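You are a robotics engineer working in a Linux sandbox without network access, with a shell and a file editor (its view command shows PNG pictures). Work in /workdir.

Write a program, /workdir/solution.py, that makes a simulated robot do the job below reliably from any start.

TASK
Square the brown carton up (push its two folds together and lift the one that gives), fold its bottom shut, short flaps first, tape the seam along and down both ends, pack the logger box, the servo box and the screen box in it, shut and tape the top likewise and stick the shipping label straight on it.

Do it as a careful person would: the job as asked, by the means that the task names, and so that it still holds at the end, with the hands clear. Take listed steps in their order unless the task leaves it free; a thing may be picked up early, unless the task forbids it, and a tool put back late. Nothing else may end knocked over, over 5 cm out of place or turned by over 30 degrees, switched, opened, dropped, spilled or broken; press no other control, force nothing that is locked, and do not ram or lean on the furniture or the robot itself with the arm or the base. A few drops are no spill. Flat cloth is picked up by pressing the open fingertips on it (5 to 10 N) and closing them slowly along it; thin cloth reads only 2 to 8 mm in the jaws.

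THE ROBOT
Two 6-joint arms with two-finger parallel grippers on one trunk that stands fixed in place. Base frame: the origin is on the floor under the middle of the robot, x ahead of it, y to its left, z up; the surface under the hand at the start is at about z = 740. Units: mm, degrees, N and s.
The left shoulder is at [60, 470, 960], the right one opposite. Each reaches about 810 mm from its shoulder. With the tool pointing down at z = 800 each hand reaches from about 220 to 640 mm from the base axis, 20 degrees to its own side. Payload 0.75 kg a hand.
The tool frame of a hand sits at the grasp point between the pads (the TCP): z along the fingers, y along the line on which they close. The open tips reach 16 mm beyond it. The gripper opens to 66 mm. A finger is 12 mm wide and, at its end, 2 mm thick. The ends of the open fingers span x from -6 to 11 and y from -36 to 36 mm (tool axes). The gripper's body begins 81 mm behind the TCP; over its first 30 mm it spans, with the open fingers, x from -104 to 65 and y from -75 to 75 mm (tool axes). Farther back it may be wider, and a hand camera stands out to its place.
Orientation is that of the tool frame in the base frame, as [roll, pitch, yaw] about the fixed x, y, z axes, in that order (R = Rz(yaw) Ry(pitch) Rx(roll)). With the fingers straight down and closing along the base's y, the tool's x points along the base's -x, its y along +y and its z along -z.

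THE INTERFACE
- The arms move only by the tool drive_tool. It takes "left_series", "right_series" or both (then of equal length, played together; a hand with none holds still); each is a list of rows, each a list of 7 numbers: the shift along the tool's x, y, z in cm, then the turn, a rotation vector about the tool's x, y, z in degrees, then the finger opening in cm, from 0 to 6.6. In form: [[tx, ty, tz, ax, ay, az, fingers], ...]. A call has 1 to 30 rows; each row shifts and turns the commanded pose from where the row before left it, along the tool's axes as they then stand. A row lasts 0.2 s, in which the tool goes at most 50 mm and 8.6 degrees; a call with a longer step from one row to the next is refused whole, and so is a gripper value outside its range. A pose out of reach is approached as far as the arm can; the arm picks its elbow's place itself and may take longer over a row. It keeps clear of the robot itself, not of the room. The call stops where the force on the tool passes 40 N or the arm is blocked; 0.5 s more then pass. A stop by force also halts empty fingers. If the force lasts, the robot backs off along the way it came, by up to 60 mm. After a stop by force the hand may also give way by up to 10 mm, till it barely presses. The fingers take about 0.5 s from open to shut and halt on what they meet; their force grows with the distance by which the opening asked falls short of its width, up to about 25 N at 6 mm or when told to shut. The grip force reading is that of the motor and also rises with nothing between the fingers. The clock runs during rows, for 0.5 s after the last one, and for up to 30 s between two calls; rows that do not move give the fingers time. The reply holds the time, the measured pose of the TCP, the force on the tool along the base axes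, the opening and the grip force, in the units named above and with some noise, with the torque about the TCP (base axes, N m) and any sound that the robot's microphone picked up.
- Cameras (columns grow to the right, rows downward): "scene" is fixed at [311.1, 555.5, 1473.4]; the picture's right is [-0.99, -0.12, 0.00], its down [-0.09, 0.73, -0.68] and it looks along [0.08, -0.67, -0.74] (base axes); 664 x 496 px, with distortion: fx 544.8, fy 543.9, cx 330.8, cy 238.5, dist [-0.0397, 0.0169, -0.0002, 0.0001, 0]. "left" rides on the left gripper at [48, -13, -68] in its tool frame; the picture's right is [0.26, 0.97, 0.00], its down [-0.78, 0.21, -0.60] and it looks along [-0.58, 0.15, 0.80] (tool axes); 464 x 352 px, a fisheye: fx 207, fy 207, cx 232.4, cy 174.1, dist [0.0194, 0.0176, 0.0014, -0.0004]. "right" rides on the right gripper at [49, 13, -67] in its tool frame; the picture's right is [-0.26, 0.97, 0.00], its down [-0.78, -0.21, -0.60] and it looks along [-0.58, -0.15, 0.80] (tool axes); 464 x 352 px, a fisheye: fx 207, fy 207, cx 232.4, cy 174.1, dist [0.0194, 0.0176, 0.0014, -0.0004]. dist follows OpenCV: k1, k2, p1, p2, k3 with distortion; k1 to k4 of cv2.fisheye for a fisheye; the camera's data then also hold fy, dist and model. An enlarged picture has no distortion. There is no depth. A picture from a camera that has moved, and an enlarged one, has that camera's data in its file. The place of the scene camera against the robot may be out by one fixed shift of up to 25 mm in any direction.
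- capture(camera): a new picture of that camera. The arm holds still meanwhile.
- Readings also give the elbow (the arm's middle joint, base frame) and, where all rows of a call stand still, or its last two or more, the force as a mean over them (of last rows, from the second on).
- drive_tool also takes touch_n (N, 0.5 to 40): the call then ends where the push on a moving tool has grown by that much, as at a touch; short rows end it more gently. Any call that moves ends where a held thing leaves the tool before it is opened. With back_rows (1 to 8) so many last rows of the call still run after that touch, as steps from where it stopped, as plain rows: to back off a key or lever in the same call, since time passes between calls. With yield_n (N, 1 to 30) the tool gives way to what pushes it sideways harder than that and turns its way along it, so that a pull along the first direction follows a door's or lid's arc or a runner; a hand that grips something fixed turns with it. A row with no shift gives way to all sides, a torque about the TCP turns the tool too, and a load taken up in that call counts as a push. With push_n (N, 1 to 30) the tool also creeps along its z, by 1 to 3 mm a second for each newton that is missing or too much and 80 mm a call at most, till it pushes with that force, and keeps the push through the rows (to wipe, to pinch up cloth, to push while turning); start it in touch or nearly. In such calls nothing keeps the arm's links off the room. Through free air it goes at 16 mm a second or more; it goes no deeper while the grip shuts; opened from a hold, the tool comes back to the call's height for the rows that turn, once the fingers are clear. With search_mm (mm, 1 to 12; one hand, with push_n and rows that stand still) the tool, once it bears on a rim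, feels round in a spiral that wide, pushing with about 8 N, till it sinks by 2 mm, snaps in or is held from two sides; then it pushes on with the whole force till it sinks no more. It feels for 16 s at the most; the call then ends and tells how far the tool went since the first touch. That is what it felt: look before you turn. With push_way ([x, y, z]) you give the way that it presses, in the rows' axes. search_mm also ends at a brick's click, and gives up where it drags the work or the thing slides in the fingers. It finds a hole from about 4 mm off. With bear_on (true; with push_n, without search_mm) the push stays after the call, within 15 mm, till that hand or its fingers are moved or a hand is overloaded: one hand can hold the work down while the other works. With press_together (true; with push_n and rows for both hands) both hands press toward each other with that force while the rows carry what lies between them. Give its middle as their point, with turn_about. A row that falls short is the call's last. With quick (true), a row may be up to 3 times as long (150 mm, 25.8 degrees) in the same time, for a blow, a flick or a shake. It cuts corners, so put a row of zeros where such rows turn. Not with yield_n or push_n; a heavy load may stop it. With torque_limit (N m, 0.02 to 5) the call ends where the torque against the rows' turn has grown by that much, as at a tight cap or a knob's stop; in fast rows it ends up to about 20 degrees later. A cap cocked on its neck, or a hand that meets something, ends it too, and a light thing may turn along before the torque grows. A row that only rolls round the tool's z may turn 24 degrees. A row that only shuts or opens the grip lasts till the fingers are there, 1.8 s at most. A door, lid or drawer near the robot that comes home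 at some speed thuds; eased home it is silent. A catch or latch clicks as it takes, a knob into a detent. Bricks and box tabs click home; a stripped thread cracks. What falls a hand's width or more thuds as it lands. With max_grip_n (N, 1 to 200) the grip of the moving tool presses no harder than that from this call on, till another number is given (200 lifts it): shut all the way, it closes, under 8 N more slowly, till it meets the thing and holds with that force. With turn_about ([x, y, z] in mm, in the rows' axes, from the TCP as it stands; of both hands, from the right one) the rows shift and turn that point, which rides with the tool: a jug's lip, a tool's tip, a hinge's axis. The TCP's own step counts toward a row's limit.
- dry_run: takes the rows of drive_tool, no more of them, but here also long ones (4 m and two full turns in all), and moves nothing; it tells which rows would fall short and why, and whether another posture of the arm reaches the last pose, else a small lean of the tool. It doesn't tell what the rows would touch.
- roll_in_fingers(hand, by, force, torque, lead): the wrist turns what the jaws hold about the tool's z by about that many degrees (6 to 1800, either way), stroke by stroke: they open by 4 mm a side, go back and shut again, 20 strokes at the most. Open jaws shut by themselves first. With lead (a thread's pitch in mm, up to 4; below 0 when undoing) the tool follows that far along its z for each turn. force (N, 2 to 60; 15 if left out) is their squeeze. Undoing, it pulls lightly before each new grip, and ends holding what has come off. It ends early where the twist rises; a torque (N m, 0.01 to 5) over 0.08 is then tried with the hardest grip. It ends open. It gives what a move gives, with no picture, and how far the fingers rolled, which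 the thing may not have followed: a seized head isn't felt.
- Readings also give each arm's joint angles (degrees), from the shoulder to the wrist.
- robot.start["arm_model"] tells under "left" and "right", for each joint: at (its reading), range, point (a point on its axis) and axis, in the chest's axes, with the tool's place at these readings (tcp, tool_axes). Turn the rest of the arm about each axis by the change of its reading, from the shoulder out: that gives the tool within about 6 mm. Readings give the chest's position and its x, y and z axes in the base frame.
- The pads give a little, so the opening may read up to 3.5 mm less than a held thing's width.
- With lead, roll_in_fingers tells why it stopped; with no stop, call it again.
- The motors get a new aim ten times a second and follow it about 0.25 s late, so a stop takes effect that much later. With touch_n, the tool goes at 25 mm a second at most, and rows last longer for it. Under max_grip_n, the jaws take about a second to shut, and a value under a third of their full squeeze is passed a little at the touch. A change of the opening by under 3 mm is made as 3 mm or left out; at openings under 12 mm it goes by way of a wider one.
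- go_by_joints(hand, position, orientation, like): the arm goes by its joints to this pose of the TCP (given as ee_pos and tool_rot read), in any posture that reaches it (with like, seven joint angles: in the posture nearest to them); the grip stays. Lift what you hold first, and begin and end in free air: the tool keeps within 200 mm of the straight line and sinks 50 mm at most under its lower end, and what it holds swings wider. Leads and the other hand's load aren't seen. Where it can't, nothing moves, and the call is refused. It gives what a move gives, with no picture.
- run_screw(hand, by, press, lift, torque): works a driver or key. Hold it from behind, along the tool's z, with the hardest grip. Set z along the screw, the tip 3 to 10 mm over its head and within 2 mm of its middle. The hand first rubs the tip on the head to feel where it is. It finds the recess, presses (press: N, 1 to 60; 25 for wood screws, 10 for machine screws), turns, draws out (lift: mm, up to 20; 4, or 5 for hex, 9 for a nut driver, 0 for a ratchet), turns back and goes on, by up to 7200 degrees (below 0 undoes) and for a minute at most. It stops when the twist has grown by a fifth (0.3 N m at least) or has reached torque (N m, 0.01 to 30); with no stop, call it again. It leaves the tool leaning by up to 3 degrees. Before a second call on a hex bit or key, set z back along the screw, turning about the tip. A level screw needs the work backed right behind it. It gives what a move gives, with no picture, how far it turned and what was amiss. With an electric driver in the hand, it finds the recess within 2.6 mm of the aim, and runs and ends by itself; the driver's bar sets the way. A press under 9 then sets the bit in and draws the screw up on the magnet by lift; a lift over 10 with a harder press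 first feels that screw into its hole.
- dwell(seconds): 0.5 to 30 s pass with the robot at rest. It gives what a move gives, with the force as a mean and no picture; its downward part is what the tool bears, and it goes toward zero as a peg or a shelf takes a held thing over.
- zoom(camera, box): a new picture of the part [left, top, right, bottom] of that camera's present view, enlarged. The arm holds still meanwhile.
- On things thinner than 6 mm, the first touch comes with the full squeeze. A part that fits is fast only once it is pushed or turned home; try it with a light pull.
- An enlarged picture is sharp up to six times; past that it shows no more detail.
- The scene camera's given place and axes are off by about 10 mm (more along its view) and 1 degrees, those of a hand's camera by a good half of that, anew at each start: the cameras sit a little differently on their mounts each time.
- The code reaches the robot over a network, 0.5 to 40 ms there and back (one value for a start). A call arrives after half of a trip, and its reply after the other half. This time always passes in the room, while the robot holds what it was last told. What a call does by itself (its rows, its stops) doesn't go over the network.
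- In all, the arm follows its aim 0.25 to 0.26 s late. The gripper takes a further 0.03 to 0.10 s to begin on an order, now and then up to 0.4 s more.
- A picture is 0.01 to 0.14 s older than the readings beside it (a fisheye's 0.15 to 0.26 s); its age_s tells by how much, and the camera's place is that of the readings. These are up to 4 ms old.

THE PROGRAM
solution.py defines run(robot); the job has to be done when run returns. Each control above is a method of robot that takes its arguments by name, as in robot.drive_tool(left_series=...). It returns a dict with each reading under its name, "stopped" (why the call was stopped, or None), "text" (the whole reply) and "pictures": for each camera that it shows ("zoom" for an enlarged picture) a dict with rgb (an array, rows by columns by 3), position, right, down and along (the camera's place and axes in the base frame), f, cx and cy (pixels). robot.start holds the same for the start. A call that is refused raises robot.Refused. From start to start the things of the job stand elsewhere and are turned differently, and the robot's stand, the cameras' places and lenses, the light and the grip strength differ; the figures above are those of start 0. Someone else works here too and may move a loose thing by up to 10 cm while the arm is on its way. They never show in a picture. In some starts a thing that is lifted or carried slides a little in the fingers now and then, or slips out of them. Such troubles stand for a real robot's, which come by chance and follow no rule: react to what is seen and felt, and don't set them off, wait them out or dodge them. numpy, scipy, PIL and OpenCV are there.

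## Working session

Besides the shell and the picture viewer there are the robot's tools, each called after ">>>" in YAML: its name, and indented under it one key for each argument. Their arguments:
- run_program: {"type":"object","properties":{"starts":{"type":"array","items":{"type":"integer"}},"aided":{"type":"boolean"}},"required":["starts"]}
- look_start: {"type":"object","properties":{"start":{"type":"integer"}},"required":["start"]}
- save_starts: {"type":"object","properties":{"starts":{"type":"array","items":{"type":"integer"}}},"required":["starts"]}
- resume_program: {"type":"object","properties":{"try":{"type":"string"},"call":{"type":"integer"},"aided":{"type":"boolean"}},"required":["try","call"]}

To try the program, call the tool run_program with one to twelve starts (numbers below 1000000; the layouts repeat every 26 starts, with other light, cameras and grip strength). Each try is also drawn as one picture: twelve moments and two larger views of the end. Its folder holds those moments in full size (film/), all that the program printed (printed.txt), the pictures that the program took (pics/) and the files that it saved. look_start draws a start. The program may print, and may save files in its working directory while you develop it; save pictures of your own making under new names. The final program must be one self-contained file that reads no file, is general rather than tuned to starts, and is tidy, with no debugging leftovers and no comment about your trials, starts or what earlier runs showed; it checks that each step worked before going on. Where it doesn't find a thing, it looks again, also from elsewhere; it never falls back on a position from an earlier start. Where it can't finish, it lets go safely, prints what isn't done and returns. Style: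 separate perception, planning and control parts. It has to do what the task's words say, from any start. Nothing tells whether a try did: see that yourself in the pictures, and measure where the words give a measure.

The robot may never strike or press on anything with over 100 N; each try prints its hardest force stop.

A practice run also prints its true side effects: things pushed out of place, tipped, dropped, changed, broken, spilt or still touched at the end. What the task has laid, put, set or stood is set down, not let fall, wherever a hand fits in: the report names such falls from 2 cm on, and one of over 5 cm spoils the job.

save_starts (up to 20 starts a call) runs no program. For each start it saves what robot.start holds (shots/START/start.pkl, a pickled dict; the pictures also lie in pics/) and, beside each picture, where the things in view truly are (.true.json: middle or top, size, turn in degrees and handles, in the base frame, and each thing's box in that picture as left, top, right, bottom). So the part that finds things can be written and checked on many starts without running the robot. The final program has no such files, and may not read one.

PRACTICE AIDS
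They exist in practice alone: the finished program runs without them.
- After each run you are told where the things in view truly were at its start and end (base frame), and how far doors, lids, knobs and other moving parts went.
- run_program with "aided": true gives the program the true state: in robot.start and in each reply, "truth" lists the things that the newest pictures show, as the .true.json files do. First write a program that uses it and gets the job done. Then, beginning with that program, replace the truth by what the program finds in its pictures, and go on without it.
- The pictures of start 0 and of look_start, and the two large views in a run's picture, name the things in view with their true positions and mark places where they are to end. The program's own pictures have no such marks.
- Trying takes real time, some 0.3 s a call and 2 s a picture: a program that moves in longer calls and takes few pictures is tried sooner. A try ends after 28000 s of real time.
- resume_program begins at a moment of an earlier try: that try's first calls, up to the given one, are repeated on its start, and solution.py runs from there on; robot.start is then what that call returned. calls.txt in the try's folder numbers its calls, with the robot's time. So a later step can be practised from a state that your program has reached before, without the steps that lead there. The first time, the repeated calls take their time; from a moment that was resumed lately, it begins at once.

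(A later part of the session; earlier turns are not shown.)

```bash
cd /workdir && cat dev/see.py
```

```text
"""perception"""
import cv2
from functools import partial
from scipy.ndimage import map_coordinates, uniform_filter1d
from plan import *

BOARD, FLAP = 3.5, 75.0
MAT = vec(.30, .45, .336)


def colours(rgb):
    """Masks of the colours that the things of the job have, in a balanced picture."""
    h, s, v = cv2.cvtColor(cv2.GaussianBlur(rgb, (0, 0), .6), cv2.COLOR_RGB2HSV).transpose(2, 0, 1)
    white = (s < .23) & (v > .42) & ((h < 100) | (h > 170) | (s < .15))
    return dict(card=(h > 18) & (h < 47) & (s > .3) & (v > .2), teal=(h > 160) & (h < 192) & (s > .55) & (v > .12),
                blue=(h > 194) & (h < 232) & (s > .58) & (v > .1), white=white, lit=white & (v > .87 * cv2.dilate(v * white, np.ones((11, 11)))),
                red=((h < 19) | (h > 325)) & (s > .4) & (v > .06), roll=((h < 46) | (h > 345)) & (s > .48) & (v > .13),
                table=(h > 95) & (h < 230) & (s > .2) & (s < .6) & (v > .15), mat=(h > 95) & (h < 170) & (s > .2) & (s < .5) & (v > .15))


class Eye:
    """A hand's camera: its lens, its colour balance and its place on the hand."""

    def __init__(self, arm, picture):
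        self.arm, self.f, self.centre = arm, vec(picture['f'], picture['fy']), vec(picture['cx'], picture['cy'])
        self.mount = arm.reading.inv() @ Pose(picture['position'], np.c_[picture['right'], picture['down'], picture['along']])
        self.shift = np.zeros(6)
        self.gain = np.ones(3)
        self.angle = np.linspace(0, 1.6, 800)
        self.radius = self.angle * np.polyval([*picture['dist'][::-1], 1], self.angle ** 2)

    def pixels(self, q):
        r = np.hypot(q[..., 0], q[..., 1]) + 1e-9
        return q[..., :2] * (np.interp(np.arctan2(r, q[..., 2]), self.angle, self.radius) / r)[..., None] * self.f + self.centre

    def rays(self, uv):
        d = (uv - self.centre) / self.f
        r = np.linalg.norm(d, axis=-1, keepdims=True) + 1e-9
        angle = np.interp(r, self.radius, self.angle)
        return np.concatenate([d / r * np.sin(angle), np.cos(angle)], -1)

    def balance(self, views):
        """Set the colour balance by the green mat."""
        rgb = np.vstack([v.raw[::2, ::2] for v in views]).astype(np.float32) / 255
        for _ in range(2):
            mat = colours(rgb * self.gain.astype(np.float32))['mat']
            self.gain = MAT / np.median(rgb[mat], 0)
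        for v in views:
            v.develop()


class View:
    """A picture, with the arm's readings and the parts of it that the robot itself does not cover."""

    def __init__(self, eye, rgb, other=None):
        self.eye, self.q, self.gap, self.slop = eye, eye.arm.q, eye.arm.gap, np.zeros(6)
        self.raw, self.other = rgb, other
        self.develop()
        self.place()
        self.cover()

    def develop(self):
        self.rgb = (self.raw * self.eye.gain / 255).astype(np.float32)
        self.masks = colours(self.rgb)

    def place(self):
        arm = self.eye.arm
        tool, points, dirs = chain(arm.side, self.q + arm.offset)
        self.tool, self.points, self.dirs = arm.base @ tool, points[[0, 1, 2, 3, 4, 5, 0, 0]], np.vstack([dirs, X, Y])
        self.pose = (self.tool @ self.eye.mount.nudged(self.eye.shift)).nudged(self.slop)

    def cover(self):
        rows, columns = self.rgb.shape[:2]
        free = np.zeros((rows, columns), np.uint8)
        cv2.circle(free, self.eye.centre.astype(int), int(self.eye.f[0] * 1.08), 1, -1)
        free[:3] = free[rows - 25:] = 0
        self.field = free.copy()
        mount = self.eye.mount.nudged(self.eye.shift)
        free[self.eye.rays(np.indices((columns, rows)).T) @ mount.R[2] < .17] = 0
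        for s in (1, -1):
            finger = (np.vstack([FINGER, FINGER[-4:] - 22 * Z]) + Y * self.gap / 2) * vec(1, s, 1)
            outline = cv2.convexHull(self.eye.pixels(mount.local(finger)).astype(np.int32))
            cv2.fillPoly(free, [outline], 0)
            cv2.polylines(free, [outline], True, 0, 9)
        for ball in () if self.other is None else self.other:
            if self.pose.local(ball[:3])[2] > 0:
                cv2.circle(free, self.pixels(ball[:3]).astype(int), int(self.eye.f[0] * ball[3] / norm(ball[:3] - self.pose.p)) + 2, 0, -1)
        self.free = free

    def pixels(self, points):
        return self.eye.pixels(self.pose.local(points))

    def read(self, image, uv):
        return map_coordinates(image.astype(np.float32), [uv[..., 1], uv[..., 0]], order=1)


class Thing:
    """A model made of blocks. shape(state) gives (pose, half size, colour) of each; spread is how unsure the state is."""

    def __init__(self, shape, state, spread, level=TABLE, turns=()):
        self.shape, self.state, self.spread = shape, np.array(state, float), np.array(spread, float)
        self.level, self.turns, self.share = level, turns, 0

    def blocks(self, change=0):
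        parts = self.shape(self.state + change)
        return np.array([b[0].p for b in parts]), np.array([b[0].R for b in parts]), np.array([b[1] for b in parts]), [b[2] for b in parts]


def stand(state, z=TABLE):
    return Pose((state[0], state[1], z), turn(Z * state[2]))


def flat(pose):
    return vec(*pose.p[:2], atand(pose.R[1, 0], pose.R[0, 0]))


def carton_slabs(skew=90., flaps=np.zeros(8)):
    """(pose, half size) of each wall, its bottom flap and its top flap; x runs along the carton, y to its top."""
    d = vec(cosd(skew), 0, sind(skew)) * 75
    hinges = [-110 * X - d, 110 * X - d, 110 * X + d, -110 * X + d]
    slabs = []
    for i in range(4):
        a, b = hinges[i], hinges[(i + 1) % 4]
        along = unit(b - a)
        inward = cross(along, Y)
        length, height = norm(b - a) / 2, (45.5, 41.7)[i % 2]
        middle = (a + b - inward * BOARD) / 2
        slabs.append((Pose(middle, np.c_[along, Y, inward]), vec(length, height, BOARD / 2)))
        for end, fold in ((-Y, flaps[i]), (Y, flaps[i + 4])):
            out = end * cosd(fold) + inward * sind(fold)
            slabs.append((Pose(middle + end * height + out * FLAP / 2, np.c_[along, out, cross(along, out)]),
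                          vec(length - BOARD, FLAP / 2, BOARD / 2)))
    return slabs


def lying_carton(state):
    """x, y and turn of the wall that lies on the table, and the angle at its folds."""
    frame = stand(state, TABLE + BOARD) @ Pose(vec(cosd(state[3]), 0, sind(state[3])) * 75)
    return [(frame @ pose, half, 'card') for pose, half in carton_slabs(state[3])]


UPRIGHT = np.c_[-Y, -Z, X]


def placed_carton(attitude, height, lower, state):
    """x, y and turn of its middle, the angle at its folds and those of the near, right, far and left flap of one end."""
    frame = stand(state, height) @ Pose(R=attitude)
    return [(frame @ pose, half, 'card') for pose, half in carton_slabs(state[3], np.r_[state[4:], [lower] * 4])]


def box_shape(size, colour, foot, state):
    """A white box is known by its top alone, since its shaded sides take on the colour of what is around."""
    body = (stand(state, foot + size[2] / 2), vec(*size) / 2)
    return [(*body, colour)] if colour != 'lit' else [(stand(state, foot + size[2]), vec(*size[:2], .2) / 2, colour), (*body, 'dark')]


def standing_carton(attitude, height, lower, state):
    return Thing(partial(placed_carton, attitude, height, lower), state, (20, 20, 10, 2, 6, 6, 6, 6), height)


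def lying_box(name, state=(0, 0, 0), foot=TABLE):
    size, colour = BOXES[name]
    return Thing(partial(box_shape, size, colour, foot), state, (20, 20, 10), foot + size[2] - 2, range(0, 180, 10))


def first_hits(origin, rays, centres, frames, halves):
    """Distance along each ray to each block (inf where it misses)."""
    o = np.einsum('bi,bij->bj', origin - centres, frames)[:, None]
    d = rays @ frames
    d = np.where(np.abs(d) < 1e-9, 1e-9, d)
    middle, half = -o / d, halves[:, None] / np.abs(d)
    enter, leave = (middle - half).max(2), (middle + half).min(2)
    return np.where((enter < leave) & (enter > 0), enter, np.inf)


def outline(view, centres, frames, halves, names, step=5):
    """Points where one colour ends in the view: block, place on it, pixel and outward direction."""
    eye = np.einsum('bi,bij->bj', view.pose.p - centres, frames)
    block, place, way = [], [], []
    for b, (o, h) in enumerate(zip(eye, halves)):
        for axis in np.flatnonzero((h > 4) & (names[b] != 'dark')):
            i, j = (axis + 1) % 3, (axis + 2) % 3
            n = int(np.clip(2 * h[axis] * view.eye.f[0] / norm(o) / step, 2, 30))
            for si, sj in ((1, 1), (1, -1), (-1, 1), (-1, -1)):
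                if (si * o[i] > h[i]) != (sj * o[j] > h[j]):
                    p = np.zeros((n, 3))
                    p[:, axis], p[:, i], p[:, j] = np.linspace(-1, 1, n + 2)[1:-1] * h[axis], si * h[i], sj * h[j]
                    block += [b] * n
                    way += [axis] * n
                    place.append(p)
    block, place = np.array(block), np.vstack(place)
    points = centres[block] + np.einsum('nij,nj->ni', frames[block], place)
    uv = view.pixels(points)
    along = view.pixels(points + frames[block, :, way]) - uv
    out = np.c_[-along[:, 1], along[:, 0]] / (np.linalg.norm(along, axis=1, keepdims=True) + 1e-9)
    keep = view.read(view.free, uv) > .99
    block, place, uv, out = block[keep], place[keep], uv[keep], out[keep]
    def first(offset):
        t = first_hits(view.pose.p, view.eye.rays(uv + out * offset) @ view.pose.R.T, centres, frames, halves)
        return np.where(np.isfinite(t.min(0)), t.argmin(0), -1)
    out[first(.1) == block] *= -1
    kinds = np.array([*names, ''])
    keep = (first(-.1) == block) & (kinds[first(.1)] != kinds[block]) & (kinds[first(2.5)] != kinds[block])
    return block[keep], place[keep], uv[keep], out[keep]


def edges(view, kinds, uv, out, reach):
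    """How far along out each colour truly ends (pixels), and whether that could be told."""
    s = np.arange(-reach - 4, reach + 4.1, .5)
    line = uv[:, None] + out[:, None] * s[:, None]
    inside = np.zeros(line.shape[:2])
    for kind in set(kinds):
        inside[kinds == kind] = view.read(view.masks[kind], line[kinds == kind])
    share, free = uniform_filter1d(inside, 5), uniform_filter1d(view.read(view.free, line), 9)
    score = share[:, 4:-12] * (1 - share[:, 12:-4]) * (free[:, 8:-8] > .99)
    best = (score * (1 - .3 * (s[8:-8] / reach) ** 2)).argmax(1)
    rows = np.arange(len(uv))
    offset, good = s[8:-8][best], score[rows, best] > .6
    for _ in range(2):
        near = uv[:, None] + out[:, None] * (offset[:, None] + np.linspace(-2.5, 2.5, 11))[..., None]
        profile = np.stack([view.read(view.rgb[..., c], near) for c in range(3)], -1)
        contrast = profile[:, :2].mean(1) - profile[:, -2:].mean(1)
        mix = np.einsum('nkc,nc->nk', profile - profile[:, -2:].mean(1, keepdims=True), contrast) / (np.sum(contrast ** 2, 1, keepdims=True) + 1e-9)
        offset = offset + np.clip(np.clip(mix, 0, 1)[:, 1:-1].sum(1) * .5 - 2.25, -1.5, 1.5)
    return offset, good & (np.linalg.norm(contrast, axis=1) > .06)


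SLOP = vec(.5, .5, .5, .1, .1, .1)
ARM_SPREAD, MOUNT_SPREAD = vec(.6, .6, .6, 2, 1.2, 4, 2.5, 2.5, 2.5, .5, .5), vec(6, 6, 8, .6, .6, .6)


def fit(views, things, reaches, calibrate=False, slop=SLOP, around=(), doubt=1):
    """Bring the things' outlines onto the pictures' edges; gives for each thing the share of its outline that was found."""
    hiding = [(*t.blocks()[:3], ['dark'] * len(t.blocks()[3])) for t in around]
    eyes = list(dict.fromkeys(v.eye for v in views)) if calibrate else []
    groups = [(t, 'state', t.spread * doubt) for t in things] + [(v, 'slop', slop) for v in views]
    groups += [g for e in eyes for g in ((e.arm, 'errors', ARM_SPREAD), (e, 'shift', MOUNT_SPREAD))]
    ends = np.cumsum([len(g[2]) for g in groups])
    span = {g[0]: slice(end - len(g[2]), end) for g, end in zip(groups, ends)}
    spread = np.concatenate([g[2] for g in groups]) + 1e-6
    x = np.concatenate([getattr(owner, name) for owner, name, _ in groups])
    prior = np.where(np.arange(len(x)) < ends[len(things) - 1], x, 0)
    for reach in reaches:
        parts = [t.blocks() for t in things] + hiding
        centres, frames, halves = (np.concatenate([p[k] for p in parts]) for k in range(3))
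        names, owner = np.concatenate([p[3] for p in parts]), np.concatenate([[k] * len(p[3]) for k, p in enumerate(parts)])
        first = np.cumsum([0] + [len(p[3]) for p in parts])
        moves = [(k, span[t].start + i, *(a - b for a, b in zip(t.blocks(np.eye(len(t.state))[i] * .01)[:2], parts[k])))
                 for k, t in enumerate(things) for i in np.flatnonzero(t.spread)]
        rows, errors, whose, tried = [], [], [], np.zeros(len(things))
        for v in views:
            block, place, uv, out = outline(v, centres, frames, halves, names)
            tried += np.bincount(owner[block], minlength=len(things))
            if not len(block):
                continue
            offset, good = edges(v, names[block], uv, out, reach)
            block, place, uv, out = block[good], place[good], uv[good], out[good]
            points = centres[block] + np.einsum('nij,nj->ni', frames[block], place)
            slope = np.stack([((v.pixels(points + d * .1) - uv) * out).sum(1) * 10 for d in np.eye(3)], 1)
            J = np.zeros((len(block), len(x)))
            for k, column, shift, swing in moves:
                mine = owner[block] == k
                b = block[mine] - first[k]
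                J[mine, column] = ((shift[b] + np.einsum('nij,nj->ni', swing[b], place[mine])) * slope[mine]).sum(1) * 100
            camera = -np.c_[slope, np.radians(np.cross(points - v.pose.p, slope))]
            J[:, span[v]] = camera
            if calibrate:
                J[:, span[v.eye]] = np.c_[camera[:, :3] @ v.tool.R, camera[:, 3:] @ v.tool.R]
                turns = camera @ np.c_[np.radians(np.cross(v.dirs, v.pose.p - v.points)), v.dirs].T
                J[:, span[v.eye.arm]] = np.c_[turns[:, :6], camera[:, :3], turns[:, 6:]]
            rows.append(J), errors.append(offset[good]), whose.append(owner[block])
        if not rows:
            return np.zeros(len(things))
        J, error, whose = np.vstack(rows), np.concatenate(errors), np.concatenate(whose)
        step = np.zeros(len(x))
        for scale in (reach / 2, reach / 4, reach / 6):
            weight = 1 / (1 + ((error - J @ step) / max(scale, .4)) ** 2) / max(scale, .6) ** 2
            normal = J.T @ (J * weight[:, None]) + np.diag(spread ** -2)
            step = np.linalg.solve(normal, J.T @ (error * weight) + (prior - x) / spread ** 2)
        x = x + step
        for item, name, _ in groups:
            setattr(item, name, x[span[item]])
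        for v in views:
            v.place()
    fit.last = dict(normal=normal - np.diag(spread ** -2), error=error - J @ step, cov=np.linalg.inv(normal), span=span, whose=whose, tried=tried) #dbg
    return np.bincount(whose[np.abs(error - J @ step) < 1], minlength=len(things)) / np.maximum(tried, 12)


ROLLER = vec(142, -51, 0)


def disc(z, radius, height, colour):
    return [(Pose((38, 9.1, z), turn(Z * a)), vec(radius * .985, radius * .195, height / 2), colour) for a in np.arange(0, 180, 22.5)]


def gun_parts(frame, handle, roll):
    parts = [(Pose((-86.8, -17, 0)), vec(63.2, 10.7, 13.3), handle), (Pose((-86.8, -17, 0)), vec(63.2, 6.4, 17.6), handle),
             *disc(-.8, 54.1, 48.4, roll), *disc(24.1, 38.3, 1, 'red'), (Pose(ROLLER), vec(11, 11, 25), 'dark')]
    return [(frame @ pose, half, colour) for pose, half, colour in parts]


def gun_shape(state):
    return gun_parts(stand(state, TABLE + 29), 'roll', 'roll')


def held_gun_shape(tool, expected, state):
    """The gun in the hand: state is its shift and turn from the expected pose, in the tool's axes."""
    return gun_parts(tool @ Pose().nudged(state) @ expected, 'red', 'roll')


def label_shape(state):
    frame = stand(state, TABLE + 75)
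    return [(frame, vec(57, 38, .3), 'white'), (frame @ Pose((26, 0, -38)), vec(59, 60, 37), 'dark')]


def loose_label_shape(frame, state):
    """The label off its feeder: shift and turn of the place where it is pinched, and the droop at each third of its length."""
    pose, parts = frame @ stand(state, 0) @ Pose(-17 * X), []
    for droop in (0, *state[3:]):
        pose = pose @ Pose(R=turn(Y * droop)) @ Pose(38 * X)
        parts.append((pose @ Pose(-19 * X), vec(19, 38, .3), 'white'))
    return parts


GRID = np.stack(np.meshgrid(np.arange(60, 820, 4.), np.arange(-760, 760, 4.), indexing='ij'), -1)


def solid(mask, convex):
    """The mask without the holes that print leaves in it."""
    mask = cv2.morphologyEx(mask.astype(np.uint8), cv2.MORPH_CLOSE, np.ones((5, 5)))
    for contour in cv2.findContours(mask, cv2.RETR_EXTERNAL, cv2.CHAIN_APPROX_SIMPLE)[0]:
        if cv2.contourArea(contour) < 8000:
            cv2.fillPoly(mask, [cv2.convexHull(contour) if convex else contour], 1)
    return mask


def search(views, thing, taken=()):
    """Likely states of a thing, best first, from where its colour fills all views at the height of its top."""
    centres, frames, halves, names = Thing(thing.shape, np.r_[0, 0, 0, thing.state[3:]], thing.spread).blocks()
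    points = np.dstack([GRID, np.full(GRID.shape[:2], thing.level)])
    hits, seen = np.zeros((2, *GRID.shape[:2]), np.float32)
    for v in views:
        uv = v.pixels(points)
        sight = v.pose.p - points
        free = v.read(v.free, uv) * (sight[..., 2] / np.linalg.norm(sight, axis=2)) ** 3
        hits += free * v.read(solid(v.masks[names[0]], names[0] in ('teal', 'blue')), uv)
        seen += free
    filled = (hits / (seen + .05)) ** 2
    for block in taken:
        filled[depth(points.reshape(-1, 3), block).reshape(filled.shape) < 4] = 0
    corners = centres[:, None] + np.einsum('bij,bkj->bki', frames, halves[:, None] * np.array(list(np.ndindex(2, 2, 2))) * 2 - halves[:, None])
    corners, found = corners[np.array(names) == names[0]], []
    size = int(np.abs(corners[..., :2]).max() * 1.5 / 4) + 8
    for angle in thing.turns:
        inside = np.zeros((2 * size + 1,) * 2, np.uint8)
        for part in corners @ turn(Z * angle).T:
            cv2.fillConvexPoly(inside, cv2.convexHull(np.int32(np.round(part[:, 1::-1] / 4 + size))), 1)
        rim = cv2.dilate(inside, np.ones((9, 9))) - inside
        score = cv2.filter2D(filled, -1, inside / inside.sum() - rim / rim.sum(), borderType=cv2.BORDER_CONSTANT)
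        at = np.unravel_index(score.argmax(), score.shape)
        found.append((score[at], np.r_[GRID[at], angle, thing.state[3:]]))
    return [state for _, state in sorted(found, key=lambda f: -f[0])]


def overlay(views, carton):
    """Move the carton and its flaps till its silhouette covers the card that the views show; gives the misfit that is left."""
    spots = [np.argwhere(v.free[::7, ::7])[:, ::-1] * 7. for v in views]
    sights = [(v.pose.p, v.eye.rays(uv) @ v.pose.R.T, v.read(v.masks['card'], uv) > .5) for v, uv in zip(views, spots)]

    def misfit(state):
        blocks = carton.blocks(state - carton.state)[:3]
        return sum(np.sum(np.isfinite(first_hits(origin, rays, *blocks).min(0)) != card) for origin, rays, card in sights)
    steps = np.diag((80, 80, 25, 40) if len(carton.state) == 4 else (80, 80, 25, 0, 40, 40, 40, 40))
    least = misfit(carton.state)
    for scale, count in ((1, 3), (.5, 3), (1, 8), (.5, 8), (.25, 8), (.12, 8), (.06, 8)):
        before = np.inf
        while least < before:
            before = least
            for step in (sign * scale * s for s in steps[:count] if s.any() for sign in (1, -1)):
                state = carton.state + step
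                state[3:] = np.clip(state[3:], 2.5 * (len(state) == 4), 94)
                if (tried := misfit(state)) < least - 2:
                    least, carton.state = tried, state
    return least


def clutter(views, known):
    """For each place of the grid, the distance to the nearest one that shows neither bare table nor a known block."""
    points = np.dstack([GRID, np.full(GRID.shape[:2], TABLE)])
    bare = np.zeros(GRID.shape[:2], bool)
    for v in views:
        uv = v.pixels(points)
        bare |= v.read(v.free & cv2.erode(v.masks['table'].astype(np.uint8), np.ones((3, 3))), uv) > .99
    for pose, half in known:
        bare |= depth(points.reshape(-1, 3), (pose, half + 80 * Z)).reshape(bare.shape) < 15
    return 4 * cv2.distanceTransform(cv2.morphologyEx(bare.astype(np.uint8), cv2.MORPH_CLOSE, np.ones((6, 6))), cv2.DIST_L2, 3)


def taped(views, top):
    """For each millimetre up the near end, along the seam and down the far end: 1 for tape, -1 for bare card, 0 if unseen."""
    s, x = np.meshgrid(np.arange(-170., 171), (-46, -38, -12, 12, 38, 46))
    down = np.maximum(np.abs(s) - 113.5, 0)
    points = top.at(np.dstack([x, np.clip(s, -113.5, 113.5), 1.75 - down]))
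    outward = np.where(down[..., None] > 0, np.sign(s)[..., None] * top.R[:, 1], Z)
    votes = np.zeros(s.shape[1])
    for v in views:
        sight, uv = v.pose.p - points, v.pixels(points)
        facing = (outward * sight).sum(2) / np.linalg.norm(sight, axis=2) * v.read(v.free, uv)
        pale = v.read(v.rgb[..., 2], uv) / (v.read(v.rgb[..., 0], uv) + .01)
        votes += np.where(pale[2:4].max(0) < .65 * np.median(pale[[0, 1, 4, 5]], 0), 1, -1) * np.maximum(facing.min(0) - .15, 0)
    return np.sign(uniform_filter1d(votes, 5).round(2))


BOXES = {'logger box': (vec(120, 55, 40), 'teal'), 'servo box': (vec(75, 50, 34), 'blue'), 'screen box': (vec(80, 50, 30), 'lit')}
SURE = .45


class Scene:
    """The things of the job, and where they were last seen."""

    def __init__(self):
        spread = (20, 20, 10)
        self.things = {'carton': Thing(lying_carton, (0, 0, 0, 2.5), (*spread, .1), TABLE + 6, range(-170, -9, 5)),
                       'label': Thing(label_shape, (0, 0, 0), spread, TABLE + 75, range(-60, 61, 10)),
                       'tape gun': Thing(gun_shape, (0, 0, 0), spread, TABLE + 50, range(0, 360, 10))}
        self.things.update({name: lying_box(name) for name in BOXES})
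        self.known = set()

    def __getitem__(self, name):
        return self.things[name]

    def __setitem__(self, name, thing):
        self.things[name] = thing

    def others(self, *names):
        return [t for n, t in self.things.items() if n in self.known and n not in names]

    def blocks(self, *but):
        return [b[:2] for t in self.others(*but) for b in t.shape(t.state)]

    def survey(self, views):
        """Find all things, and with their help the errors of the arms and the cameras; gives the names of those not found."""
        eyes = dict.fromkeys(v.eye for v in views)
        for eye in eyes:
            eye.balance([v for v in views if v.eye is eye])
        self.known.clear()
        carton = self['carton']
        carton.state = search(views, carton)[0]
        if fit(views, [carton], (30, 25, 20, 12, 8, 5, 3), True, 2 * SLOP)[0] > SURE:
            for v in views:
                v.cover()
            for name in self.things:
                self.find(name, views)
            fit(views, self.others(), (3, 2, 2), True)
            self.clutter = clutter(views, self.blocks())
        return [n for n in self.things if n not in self.known]

    def bare(self, points):
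        """Whether these places are well away from the table's edge and from all that is no part of the job."""
        return map_coordinates(self.clutter, ((points[:, :2] - GRID[0, 0]) / 4).T, order=0).min() > 35

    def track(self, name, views, reaches=(6, 4, 3, 2), start=None, doubt=1, sure=SURE):
        """Fit a thing from where it is believed to be; True if the pictures bear the result out."""
        thing = self[name]
        before, thing.state = thing.state, thing.state if start is None else start
        thing.share = fit(views, [thing], reaches, around=self.others(name), doubt=doubt)[0]
        if thing.share < sure:
            thing.state = before
            return False
        self.known.add(name)
        return True

    def find(self, name, views):
        """Search the whole table for a thing."""
        taken = [] if name == 'carton' else [(pose, half + 40 * Z) for pose, half in self.blocks(name, 'carton')]
        return any(self.track(name, views, (10, 6, 4, 3, 2), state) for state in search(views, self[name], taken)[:3])
```

```bash
cd /workdir && cat tmp/L; tmp/L 60 'shutting and taping the top' 130 200
```

```text
#!/bin/bash
# L START [from-pattern] [n] [width]: newest log of that start
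d=$(ls -d /workdir/runs/*_start$1 | sort | tail -1)
grep -v -E "enter |SAVED" $d/log.txt | awk -v p="${2:-.}" '$0~p{f=1} f' | head -${3:-60} | sed 's/ c\[[^]]*\] fw\[[^]]*\]//; s/ vz[-0-9.]*//; s/ top [-0-9 ]*$//; s/\.0\b//g; s/ [0-9]*s\]/]/' | cut -c1-${4:-150}
[695] ===== shutting and taping the top
[700]   see carton [327.2 1.9 -1.7 92.2 50.3 80.4 -0.4 80.7] share 0.86 u88.2/-0.00 th87.4 bot - 90 90 90
[707] pinched 2.50 32.70
[720]   see carton [386.6 -33.1 -103.7 92.6 51.6 80.4 -1.7 81.5] share 0.81 u-13.7/0.00 th87.4 bot 90 90 90 90
[729]   see carton [385.9 -32.7 -103.6 92.6 50.5 80.4 -0.3 81.5] share 0.83 u-13.7/0.00 th87.4 bot 90 90 - 90
[738] pinned | L [346 11 845] e[1 0 -1 -1 -0 1] F[7 -5 11] g0 | R [447 -119 937] e[0 1 -1 0 0 0] F[6 5 0] g36
[738]    true u-13.7/0.00 th87.4 bot 90 90 90 90
[750] both | L [347 11 846] e[2 0 -1 -1 -0 1] F[4 -4 10] g0 | R [462 -52 850] e[-2 -1 -1 0 -1 -0] F[18 18 4] g36
[750]    true u-13/0.00 th87.4 bot 90 90 - 90
[759] left only | L [326 -69 875] e[0 -0 -1 0 1 0] F[-6 5 20] g65 | R [444 -141 980] e[1 -2 -0 -0 0 0] F[5 4 2] g36
[759]    true u-13/0.00 th87.4 bot 90 90 90 90
[762]   see carton [387.9 -31.3 -102.7 92.3 90 90 88.8 90.1] share 0.90 u-13/-0.00 th87.4 bot 90 90 90 90
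[762] gun grasp 43 0
[767]   see tape gun [578.3 -474.4 4.9] share 0.89 err [0.3 -2.4 0.9] z769 t0
[772] gripped | R [538 -495 765] e[0 0 0 0 -0 0] F[-1 0 0] g22
[772] 13.50
[774] 32.30
[777]   gun [1.5 1.1 0.4 0.7 0.6 -0.1] share 0.62 gap 21.70
[780]    gun d[0 0 -0 0 -0 -0] pv53 roller[395 432 98] ph11 axis[10 56] u-13/0.00 th87.4 bot - - - -
[785] roll [140 -42 84] [0 0 0] e [-0.2 -0.5 -6.1] [-0.6 -0.5 -0] F [-3.4 1.9 -6.4] M [1.4 -1 0.3] gap 21.70
[787]   gun [-0 -0.1 0.8 -0.2 0.1 -0.1] share 0.66 gap 21.70
[790]    gun d[0 0 0 -0 0 -0] pv53 roller[2 137 -48] ph85 axis[0 1] u-13/0.00 th87.4 bot - - - -
[791] roll [133 -42 84] [0 0 0] e [-0.4 -0.8 -4] [-0.7 -0.3 -0.3] F [-6.2 6.3 -2.9] M [-3.2 1.7 0.5] gap 21.70
[794] roll [125 -42 84] [0 0 0] e [1.2 0.9 0.9] [0.2 -0 -0.2] F [-4.6 5.6 -5.3] M [0.6 0.2 0.1] gap 21.70
[795] >> heard: rip
[795] roll [125 -42 84] [-0 -6.5 -0] e [0.2 -2.9 0.8] [-0.1 -0.1 0.2] F [-0.2 7 -4.3] M [4.7 0.9 -6.3] gap 21.70
[795] missing 1.02
[796] roll [125 -42 84] [-0 -7.5 -0] e [-1.2 -4.3 1.2] [-0.2 0.1 0.3] F [-7.2 13.3 -0.8] M [3.4 3.8 -7.1] gap 21.90
[796] missing 0.31
[797] >> heard: rip
[797] roll [125 -3 84] [-0 -7.5 -0] e [-2.1 -4.9 0.2] [-0.5 0.1 -0.1] F [-2.6 7.2 -9.9] M [6.8 -2.6 -4.9] gap 21.90
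[800]    gun d[0 0 1 2 0 -2] pv53 roller[-2 126 -3] ph82 axis[0 0] u-13/0.00 th87.4 bot - - - -
[801] roll [132 26 79] [0 0 0] e [0.4 2.5 -1.2] [-0.1 0 -0.2] F [-10.1 10.1 -0.4] M [-3.8 1.5 0.6] gap 21.70
[803]   gun [0.4 0.1 0.6 1 0 -0.5] share 0.67 gap 21.70
[806]    gun d[0 0 -0 -0 -0 -0] pv53 roller[-0 138 24] ph78 axis[-0 -0] u-13/0.00 th87.4 bot - - - -
[807] roll [108 24 79] [0 0 0] e [-0.6 1.1 -0.3] [0 0.1 0.2] F [-9.8 7.7 -1] M [-2 1.2 0.6] gap 21.70
[811] >> heard: rip
[811] roll [108 13.3 79] [-0 -0 -16] e [1.6 -1.1 -1.5] [0.4 -0.8 0.5] F [-1.8 2.3 8.9] M [-4.3 2.3 2] gap 21.70
[812] >> heard: rip
[812] roll [45 13.3 79] [-0 -0 -16] e [2.6 4.8 -1.3] [1.8 -0.9 0.9] F [-11.5 9 7.4] M [-1.3 0.9 -0.6] gap 21.70
[815]    gun d[-0 -0 -0 -1 0 0] pv53 roller[8 53 12] ph78 axis[1 1] u-13/0.00 th87.4 bot 90 - - -
[818] >> heard: rip, rip, rip
[818] roll [-100 13.3 79] [-0 -0 -16] e [3.2 4 -1.1] [2 -0.4 1.3] F [-10 4.5 8.2] M [-1.1 1.9 0.5] gap 21.70
[826]   gun [-0 -0 -0.6 -0.2 0.2 0.5] share 0.58 gap 21.70
[829]    gun d[0 0 -0 -0 -0 -0] pv53 roller[6 -91 13] ph78 axis[1 1] u-13/0.00 th87.4 bot - - - -
[830] >> heard: rip
[830] roll [-112 13.3 79] [-0 -0 -16] e [3.4 5.8 -0.5] [1.7 -0.6 1] F [-9.2 4.6 7.5] M [-0.8 2.5 -0.7] gap 21.70
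[833]    gun d[0 -0 0 0 -0 -0] pv53 roller[5 -100 13] ph77 axis[1 1] u-13/0.00 th87.4 bot - - - -
[834] roll [-136 5 32] [0 0 0] e [0.9 0.7 1.4] [0.3 0.1 -0] F [3.4 1.7 -5.5] M [-5.6 -1.7 3] gap 21.70
[836]   gun [0.1 -0.2 0.3 0.2 -0.2 0.1] share 0.64 gap 21.70
[839]    gun d[-0 -0 0 -0 0 0] pv53 roller[-0 -134 8] ph32 axis[-0 -0] u-13/0.00 th87.4 bot - - - -
[840] roll [-133 -4 32] [0 0 0] e [1.9 0.1 0.5] [0.4 0 0.3] F [6.8 3.1 -4.6] M [-4.8 -2 2.4] gap 21.70
[843] roll [-125 -4 32] [0 0 0] e [1.1 -0.7 1] [-0.1 0.2 0] F [1.1 1.3 -5.3] M [-5 -1.2 2.6] gap 21.70
[844] >> heard: rip
[844] roll [-125 -4 32] [0 6.5 0] e [0.4 2.1 1.5] [0.7 -0.4 0.2] F [2.2 -4 -5.2] M [-6.7 -2.9 5.4] gap 21.90
[844] missing 3.60
[845] roll [-125 -4 32] [0 9.5 0] e [0.4 5.1 1.7] [1.1 -0.8 0.1] F [2.2 -6.5 -4.2] M [-9.5 -2.3 7.3] gap 22.00
[845] missing 2.00
[846] roll [-125 -4 32] [0 11.5 0] e [-0.3 7 2.7] [1.6 -0.9 0.2] F [-2.6 -9.5 -4.5] M [-9.4 0.4 8] gap 22.20
[846] missing 1.32
[847] roll [-125 -4 32] [0 12.8 0] e [-0.4 7.5 2.6] [1.8 -1.3 0.4] F [6.9 -6 -6.4] M [-8.9 -3.9 7.5] gap 22.40
[847] missing 1.77
[850]    gun d[1 -1 1 -5 -1 3] pv54 roller[1 -124 -10] ph36 axis[1 2] u-13/0.00 th87.4 bot - - - -
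[851] >> heard: rip
[851] roll [-125 -32 32] [0 14.6 0] e [0.3 8.9 1.5] [2.2 -2 0.6] F [-0.6 -11.5 1.7] M [-12.6 2.5 9.1] gap 22.80
[854]    gun d[1 -1 1 -6 -0 3] pv54 roller[3 -123 -39] ph36 axis[1 3] u-13/0.00 th87.4 bot - - - -
[855] >> heard: snap
[855] roll [-125 -32 46] [0 10.2 0] e [0.8 9.6 0.3] [2.3 -1.6 0.8] F [-13.6 -9.1 -9.1] M [-6.4 0.4 5.1] gap 22.80
[856] roll [-150 70 55] [0 0 0] e [-2.3 -1.8 0.6] [0.1 -0.1 0.1] F [-4.6 -2.9 -3.3] M [-0.7 2.5 0.7] gap 22.60
[859] RETRY the right hand cannot reach [ 530. -496.  765.]
[868]   see carton [387.9 -31.3 -102.7 92.3 90 90 88.8 90.1] share 0.90 u-13/0.00 th87.4 bot - - - -
[868] overlaid 787.30 [387.9 -36.1 -102.7 92.3 90 90 88.8 90.1]
[871]   see carton [388.3 -32.9 -103 92.8 90 90 85.1 89.7] share 0.95 u-13/0.00 th87.4 bot - - - -
[876] STOP stopped (right hand): the held thing left the tool; the commanded pose is now the measured one
[882]   see carton [387.6 -31.8 -103.3 92.7 90 90 85.1 89.7] share 0.72 u-13.2/-0.00 th87.4 bot - - - -
[889] pinned | L [347 11 846] e[0 -1 -1 -0 -0 -0] F[-4 8 10] g0 | R [449 -119 938] e[0 0 1 -0 -0 -0] F[4 4 -0] g36
[889]    true u-13.2/-0.00 th87.4 bot - - - -
[901] both | L [348 10 846] e[1 -1 -1 -0 -0 0] F[-3 5 9] g0 | R [465 -52 849] e[-0 -2 -2 -0 0 -0] F[-13 -13 8] g36
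[901]    true u-13.3/-0.00 th87.4 bot - - - -
[908] left only | L [328 -69 876] e[1 -1 -0 -0 1 0] F[-5 8 21] g66 | R [445 -137 984] e[1 0 4 1 -0 0] F[9 8 4] g36
[908]    true u-13.2/0.00 th87.4 bot - - - -
[908]   see carton [387.6 -31.8 -103.3 92.7 90 90 90 90] share 0.00 u-13.2/0.00 th87.4 bot - - - -
[908] gun grasp 43 0
[912] REFUSED go_by_joints : it found no way there; nothing moved
[917]   see tape gun [578.3 -474.4 4.9] share 0.00 err [335.3 -406.4 -149.1] z830 t156
[918] RETRY the tape gun is not to be found
[937]   see carton [387.6 -31.8 -103.3 92.7 90 90 90 90] share 0.00 u-13.2/0.00 th87.5 bot - - - -
[937] overlaid 787.30 [387.6 -31.8 -103.3 92.7 80 90 90 90]
[943]   see carton [388.6 -33 -103.1 92.5 83.4 90 84.3 90] share 0.71 u-13.2/0.00 th87.5 bot - - - -
[952]   see carton [387.5 -31.9 -103.1 92.4 83.4 90 84.3 90] share 0.83 u-13.1/0.00 th87.5 bot - - - -
[959] pinned | L [346 11 846] e[0 -1 -0 -0 -0 0] F[1 -2 8] g0 | R [450 -119 938] e[1 -0 -0 -0 -0 -0] F[6 5 1] g36
[959]    true u-13.1/0.00 th87.5 bot - - - -
[971] both | L [347 11 846] e[0 -1 -1 -0 -0 0] F[1 -1 8] g0 | R [464 -51 850] e[-2 -1 -1 -0 0 -0] F[-16 -16 7] g35
[971]    true u-13.1/0.00 th87.5 bot - - - -
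[977] left only | L [327 -68 875] e[-0 1 -1 0 1 0] F[-2 3 21] g66 | R [445 -138 979] e[0 -0 -1 0 -0 -0] F[7 6 2] g36
[977]    true u-13.1/0.00 th87.5 bot - - - -
[980]   see carton [388.9 -31.6 -102.6 92.2 90 90 89.5 90.1] share 0.64 u-13.1/0.00 th87.5 bot - - - -
[980] gun grasp 43 0
[985]   see tape gun [578.3 -474.4 4.9] share 0.00 err [334.3 -406.4 -149.1] z830 t157
[999] gun grasp 43 0
[1000] REFUSED go_by_joints : it found no way there; nothing moved
[1001] STOP stopped in row 10 (right hand): the force on the tool passed its limit at 47 N (the readings are from after th
[1002] REFUSED go_by_joints : it found no way there; nothing moved
[1003] >> right hand out of reach, approached as far as the arm can: row 8 (row 8: the arm would meet the other arm; short by 11 mm and 2 degrees)
[1003] REFUSED go_by_joints : it found no way there; nothing moved
[1004] >> right hand out of reach, approached as far as the arm can: row 1 (row 1: the arm would meet the other arm; short by 17 mm and 3 degrees)
[1004] RETRY the right arm is blocked
[1005] >> left hand out of reach, approached as far as the arm can: row 6 (row 6: the arm would meet the other arm; short by 9 mm and 1 degrees)
[1006] >> left hand out of reach, approached as far as the arm can: row 1 (row 1: the arm would meet the other arm; short by 16 mm and 1 degrees)
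[1023]   see carton [388.9 -31.6 -102.6 92.2 90 90 89.5 90.1] share 0.64 u-13/-0.00 th87.5 bot - - - -
[1023] overlaid 787.30 [388.9 -31.6 -101.1 92.2 94 90 89.5 90.1]
[1029]   see carton [389.5 -32.3 -103.2 92.5 93.8 90 85.3 90.2] share 0.65 u-13/-0.00 th87.5 bot - - - -
[1038]   see carton [388.2 -31.4 -103.3 92.4 93.8 90 85.3 90.2] share 0.80 u-13/-0.00 th87.5 bot - - - -
[1047] pinned | L [348 12 846] e[1 -0 -0 -0 -0 1] F[4 -3 11] g0 | R [450 -118 938] e[0 1 0 -0 -0 -0] F[5 2 1] g36
[1047]    true u-13/-0.00 th87.5 bot - - - -
[1059] both | L [348 12 846] e[1 -0 -1 -0 -0 1] F[3 -3 10] g0 | R [465 -50 850] e[-1 -1 -1 -0 0 -0] F[-15 -15 8] g35
[1059]    true u-13/-0.00 th87.5 bot - - - -
[1065] left only | L [328 -68 875] e[0 0 -0 -0 1 0] F[-0 1 19] g66 | R [447 -137 980] e[1 0 -1 0 0 -0] F[10 8 4] g36
[1065]    true u-13/-0.00 th87.5 bot - - - -
[1068]   see carton [389.6 -30.9 -102.4 92.1 90 90 89.5 90.1] share 0.70 u-13/-0.00 th87.5 bot - - - -
[1068] gun grasp 43 0
[1070] REFUSED go_by_joints : it found no way there; nothing moved
[1071] STOP stopped in row 8 (right hand): the force on the tool passed its limit at 47 N (the readings are from after the
[1071] REFUSED go_by_joints : it found no way there; nothing moved
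[1072] STOP stopped in row 4 (right hand): the force on the tool passed its limit at 43 N (the readings are from after the
[1072] >> right hand out of reach, approached as far as the arm can: row 4 (row 4: the arm would meet the other arm; short by 21 mm and 3 degrees)
[1072] REFUSED go_by_joints : it found no way there; nothing moved
[1073] STOP stopped in row 5 (right hand): the force on the tool passed its limit at 42 N (the readings are from after the
[1073] >> right hand out of reach, approached as far as the arm can: row 5 (row 5: the arm would meet the other arm; short by 13 mm and 2 degrees)
[1073] RETRY the right arm is blocked
```

```bash
cd /workdir && head -60 runs/114_start87/log.txt | cut -c1-220; echo ...; grep -n 'RETRY\|left \[' runs/114_start87/log.txt | cut -c1-200; echo; grep -n -B12 -A8 RETRY runs/114_start68/log.txt | cut -c1-220
```

```text
[0 0s] ===== finding the things
[66 76s] left [1.1 0.1 -0.6 -3.5 -1.1 3.0 -2.6 -0.0 -2.7 0.1 0.2] [-9.3 2.2 0.6 -0.5 -0.2 -0.0] right [-1.2 -0.0 0.3 2.3 0.7 0.1 2.5 0.2 -0.5 0.4 0.1] [-7.4 4.1 3.1 -0.2 -0.3 -0.1]
[66 76s]   see carton [417.1 -54.8 -90.6 2.3] share 0.95 c[414.8 -130.0 746.3] fw[415 -55 744] u-89.9/-0.00 vz0.00 th2.0 bot 0 -0 0 - top - -0 0 -
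[66 76s]   see label [627.5 -281.7 -0.4] share 0.78 err [-2.5 -1.7 -0.4] z815 t0
[66 76s]   see tape gun [446.0 -446.1 9.8] share 0.87 err [-3.0 -0.1 -0.2] z769 t0
[66 76s]   see logger box [614.1 29.1 121.5] share 0.71 err [3.1 0.1 -0.5] z760 t0
[66 76s]   see servo box [587.3 162.3 11.7] share 0.85 err [4.3 1.3 -1.3] z757 t0
[66 76s]   see screen box [672.2 -131.7 70.7] share 0.78 err [-1.8 -2.7 -1.3] z755 t0
[66 76s] SAVED 1 call 66
[66 76s] ===== making room
[66 76s] left []
[66 76s] slide True 25.00
[66 76s] grips [-122.7 0.0 12.9] [0.7 0.0 -0.7] [267.5 0.0 20.0] [-0.9 0.0 0.3]
[66 76s] enter left 44 [34.6 35.5 99.0 71.8 39.7 -22.1]
[68 85s] enter right 33 [11.4 17.4 117.1 28.4 44.8 81.7]
[74 90s]   see carton [417.2 -54.7 -90.5 2.3] share 0.96 c[415.0 -130.0 746.5] fw[415 -55 744] u-90.0/0.00 vz0.00 th2.0 bot 0 - 0 0 top 0 - 0 0
[82 100s] beside | L [419 74 754] e[1 -0 1 -0 -0 0] F[3 -2 -2] g0 | R [415 -328 760] e[-0 0 0 0 0 -0] F[-4 -0 1] g0
[84 103s] clamped | L [420 71 752] e[2 3 -1 0 0 0] F[-1 9 -2] g0 | R [417 -326 759] e[2 -4 -1 0 -0 -0] F[7 -8 -1] g0
[85 107s] carried | L [323 204 760] e[-1 1 -1 1 -0 -0] F[-1 9 -0] g0 | R [327 -192 766] e[3 -4 -2 -0 -0 -1] F[-1 -10 -2] g0
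[94 118s]   see carton [324.9 82.7 -89.5 2.6] share 0.97 c[323.3 6.0 746.3] fw[322 81 744] u-88.7/-0.00 vz0.00 th2.0 bot -0 -0 0 0 top 0 - 0 0
[94 118s] stage logger box left [460.0 430.0 760.0] room 25.39 tilt 40.00 4
[95 120s] enter left 38 [30.9 46.4 72.1 36.7 29.9 -54.7]
[99 125s]   see logger box [614.3 31.4 121.4] share 1.00 err [3.3 2.4 -0.6] z760 t0
[102 129s] at box | L [591 70 778] e[1 0 1 0 -0 -0] F[7 -3 -2] g66
[103 132s] gap 54.00 11.10
[105 134s] REFUSED go_by_joints : it found no way there; nothing moved
[106 139s] STOP stopped in row 12 (left hand): the held thing left the tool; the commanded pose is now the measured one
[107 142s] >> left hand out of reach, approached as far as the arm can: row 11 (row 11: the arm can't take that pose from this posture; short by 29.0 mm and 3.0 degrees)
[112 148s]   see logger box [644.3 192.6 140.7] share 0.47 err [36.3 7.6 -0.3] z794 t0
[112 148s] left ['logger box', 'servo box', 'screen box']
[112 148s] SAVED 2 call 112
[112 148s] ===== squaring the carton
[112 148s] left ['logger box', 'servo box', 'screen box']
[113 180s] enter left 39 [23.5 15.1 137.8 86.0 42.0 -51.5]
[115 184s] enter right 42 [25.7 16.4 135.1 85.6 41.6 -49.5]
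[120 188s]   see carton [325.1 82.8 -89.2 2.4] share 0.90 c[323.3 6.0 746.3] fw[322 81 744] u-88.7/-0.00 vz0.00 th2.0 bot -0 -0 0 0 top 0 - 0 0
[125 195s] tip on table -1.75 -0.36
[143 211s] pushed -40 | L [314 214 749] e[2 20 0 0 -1 4] F[4 21 4] g0 | R [322 -182 757] e[5 -32 -1 -2 -0 -5] F[7 -23 0] g0
[143 211s]    true c[327.4 14.0 746.5] fw[326 89 744] u-88.7/-0.00 vz0.00 th2.0 bot -0 -0 0 0 top 0 - 0 0
[144 213s] lifted | L [314 214 749] e[2 20 0 0 -1 4] F[3 20 4] g0 | R [317 -180 777] e[0 -30 -5 -2 -0 -4] F[8 -20 -9] g0
[144 213s]    true c[324.6 14.7 756.5] fw[324 89 744] u-89.6/-0.00 vz0.00 th9.6 bot -0 -0 0 0 top 0 - 0 0
[145 215s] 18 | L [314 214 750] e[-0 1 2 0 -0 -0] F[3 11 1] g0 | R [321 -174 799] e[4 -7 -0 -0 -0 -1] F[-3 -18 -4] g0
[145 215s]    true c[326.5 18.4 767.5] fw[325 90 744] u-88.9/-0.00 vz0.00 th18.3 bot -0 -0 0 0 top 0 - 0 0
[146 217s] 28 | L [313 214 750] e[-0 1 2 0 -0 -0] F[0 8 0] g0 | R [325 -163 825] e[8 -6 2 0 -0 -1] F[-1 -15 -3] g0
[146 217s]    true c[328.3 24.4 780.0] fw[326 90 744] u-88.3/-0.00 vz0.00 th28.9 bot -0 -0 0 0 top 0 - 0 0
[147 218s] 40 | L [313 215 750] e[-0 1 2 0 -0 0] F[2 6 -1] g0 | R [326 -145 850] e[9 -4 4 0 -0 -1] F[-1 -9 -2] g0
[147 218s]    true c[328.3 33.6 793.0] fw[327 90 744] u-88.2/-0.00 vz0.00 th40.9 bot -0 -0 0 0 top 0 - 0 0
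[148 220s] 52 | L [314 216 750] e[1 2 2 0 -0 0] F[0 4 0] g0 | R [326 -124 870] e[9 -5 3 0 -0 -1] F[-1 -8 -2] g0
[148 220s]    true c[328.4 44.5 802.5] fw[327 91 744] u-88.1/-0.00 vz0.00 th51.4 bot 0 -0 0 0 top 0 - 0 0
[151 224s] upright | L [315 216 750] e[1 2 2 0 -0 0] F[0 1 1] g0 | R [315 -17 904] e[0 2 7 1 -1 -2] F[-3 -8 7] g0
[151 224s]    true c[326.2 97.5 819.8] fw[327 90 745] u-88.7/-0.01 vz0.01 th96.0 bot 1 -0 0 0 top 0 - 0 0
[156 232s] over | L [311 353 966] e[-1 -1 -1 -0 0 0] F[-2 -0 -1] g0 | R [317 80 865] e[3 1 11 1 -0 -0] F[-8 -19 10] g0
[156 232s]    true c[325.2 143.7 796.5] fw[327 91 744] u-88.4/0.00 vz0.00 th135.0 bot 1 -0 0 0 top 0 - 0 0
[165 265s]   see carton [328.6 93.5 -88.9 92.8] share 0.90 c[327.0 95.2 818.6] fw[327 92 744] u-88.5/-0.00 vz-0.00 th92.9 bot 1 -0 0 0 top 0 -0 0 0
[165 265s] SAVED 3 call 165
[165 265s] ===== standing the carton up
[165 265s] enter left 20 [0.1 21.9 144.1 -84.7 -82.9 -31.4]
[168 271s] enter right 26 [37.3 28.0 127.1 -52.9 -68.4 -25.6]
[176 284s] clamped | L [325 227 845] e[1 -0 -0 0 0 -0] F[-0 8 0] g66 | R [331 -33 843] e[2 -0 -1 -0 0 -0] F[2 -6 -2] g66
[177 288s] up | L [353 131 893] e[1 1 1 0 0 -0] F[-0 10 1] g66 | R [349 -130 889] e[-2 0 -3 -0 0 -0] F[-4 -12 1] g66
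...
2:[66 76s] left [1.1 0.1 -0.6 -3.5 -1.1 3.0 -2.6 -0.0 -2.7 0.1 0.2] [-9.3 2.2 0.6 -0.5 -0.2 -0.0] right [-1.2 -0.0 0.3 2.3 0.7 0.1 2.5 0.2 -0.5 0.4 0.1] [-7.4 4.1 3.1 -0.2 -0.3 -0.1]
11:[66 76s] left []
21:[94 118s] stage logger box left [460.0 430.0 760.0] room 25.39 tilt 40.00 4
30:[112 148s] left ['logger box', 'servo box', 'screen box']
33:[112 148s] left ['logger box', 'servo box', 'screen box']
181:[486 713s] left ['logger box']
182:[486 713s] left ['logger box']
183:[486 713s] left ['logger box']
184:[486 713s] left ['logger box']
185:[486 713s] RETRY the logger box does not go into the carton
189:[508 743s] left ['logger box']
190:[508 743s] left ['logger box']
191:[508 743s] left ['logger box']
192:[508 743s] left ['logger box']
193:[508 743s] RETRY the logger box does not go into the carton
197:[530 773s] left ['logger box']
198:[530 773s] left ['logger box']
199:[530 773s] left ['logger box']
200:[530 773s] left ['logger box']
201:[530 773s] RETRY the logger box does not go into the carton
205:[552 803s] left ['logger box']
206:[552 803s] left ['logger box']
207:[552 803s] left ['logger box']
208:[552 803s] left ['logger box']
209:[552 803s] RETRY the logger box does not go into the carton

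97-[293 414s]   see carton [322.2 -0.7 0.9 87.7 56.0 79.3 -2.0 80.3] share 0.91 c[321.9 -1.5 861.2] fw[247 1 861] u-89.5/-0.00 vz-1.00 th87.6 bot 51 85 0 89 top -1 -0 2 0
98-[293 414s] SAVED 5 call 293
99-[293 414s] ===== shutting and taping the bottom
100-[294 415s] enter right 53 [46.8 29.0 58.8 21.6 71.0 -47.4]
101-[298 420s]   see carton [322.2 -0.7 0.9 87.7 56.0 79.3 -2.0 80.3] share 0.45 c[322.0 -1.5 861.2] fw[247 1 861] u-89.5/-0.00 vz-1.00 th87.6 bot 51 85 0 89 top - -0 2 0
102-[304 425s]   see carton [321.9 -0.8 1.0 87.5 55.6 78.7 -2.2 80.6] share 0.88 c[321.9 -1.5 861.2] fw[247 1 861] u-89.5/-0.00 vz-1.00 th87.6 bot 51 85 0 89 top -1 -0 2 0
103-[304 425s] enter right 53 [46.8 28.9 58.9 21.6 71.0 -47.4]
104-[307 428s]   see carton [321.9 -0.8 1.0 87.5 55.6 78.7 -2.2 80.6] share 0.44 c[322.0 -1.5 861.2] fw[247 1 861] u-89.5/-0.00 vz-1.00 th87.6 bot 51 85 0 89 top - -0 2 0
105-[313 432s]   see carton [322.1 -0.5 0.9 87.5 54.6 78.7 -2.4 80.9] share 0.89 c[321.9 -1.5 861.2] fw[247 1 861] u-89.5/-0.00 vz-1.00 th87.6 bot 51 85 0 89 top -1 -0 2 0
106-[313 432s] enter right 53 [46.8 29.0 58.8 21.6 71.0 -47.4]
107-[316 435s]   see carton [322.1 -0.5 0.9 87.5 54.6 78.7 -2.4 80.9] share 0.41 c[322.0 -1.5 861.2] fw[247 1 861] u-89.5/-0.00 vz-1.00 th87.6 bot 51 85 0 89 top - -0 2 0
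108-[322 440s]   see carton [322.0 -0.8 0.9 87.6 54.3 78.4 -2.2 81.2] share 0.86 c[321.9 -1.5 861.2] fw[247 1 861] u-89.5/-0.00 vz-1.00 th87.6 bot 51 85 0 89 top -1 -0 2 0
109:[322 440s] RETRY the carton does not stay in its place
110-[338 458s]   see carton [322.0 -0.8 0.9 87.6 54.3 78.4 -2.2 81.2] share 0.86 c[321.9 -1.5 861.2] fw[247 1 861] u-89.5/-0.00 vz-1.00 th87.6 bot 51 85 0 89 top -1 -0 2 0
111-[338 458s] overlaid 860.50 [322.0 -0.8 0.9 87.6 49.5 78.4 0.0 81.2]
112-[344 464s]   see carton [321.9 -0.8 0.9 87.7 52.4 78.3 -2.2 81.5] share 0.93 c[321.9 -1.5 861.2] fw[247 1 861] u-89.5/-0.00 vz-1.00 th87.6 bot 51 85 0 89 top -1 -0 2 0
113-[345 466s] enter right 53 [46.8 28.9 59.0 21.6 70.9 -47.4]
114-[349 470s]   see carton [321.0 -1.1 0.4 87.7 51.8 78.3 -0.6 81.8] share 0.51 c[322.0 -1.5 861.2] fw[247 1 861] u-89.5/-0.00 vz-1.00 th87.6 bot 51 85 0 89 top - -0 2 0
115-[358 482s] pinched 2.40 31.30
116-[368 498s]   see carton [352.8 -57.6 -101.3 87.0 48.8 78.3 -0.4 82.9] share 0.79 c[351.3 -57.6 861.3] fw[370 15 862] u168.0/0.00 vz-1.00 th87.5 bot 50 85 0 89 top 2 -0 1 0
117-[368 498s] enter left 41 [46.8 12.0 85.8 -132.8 -58.1 18.3]
```

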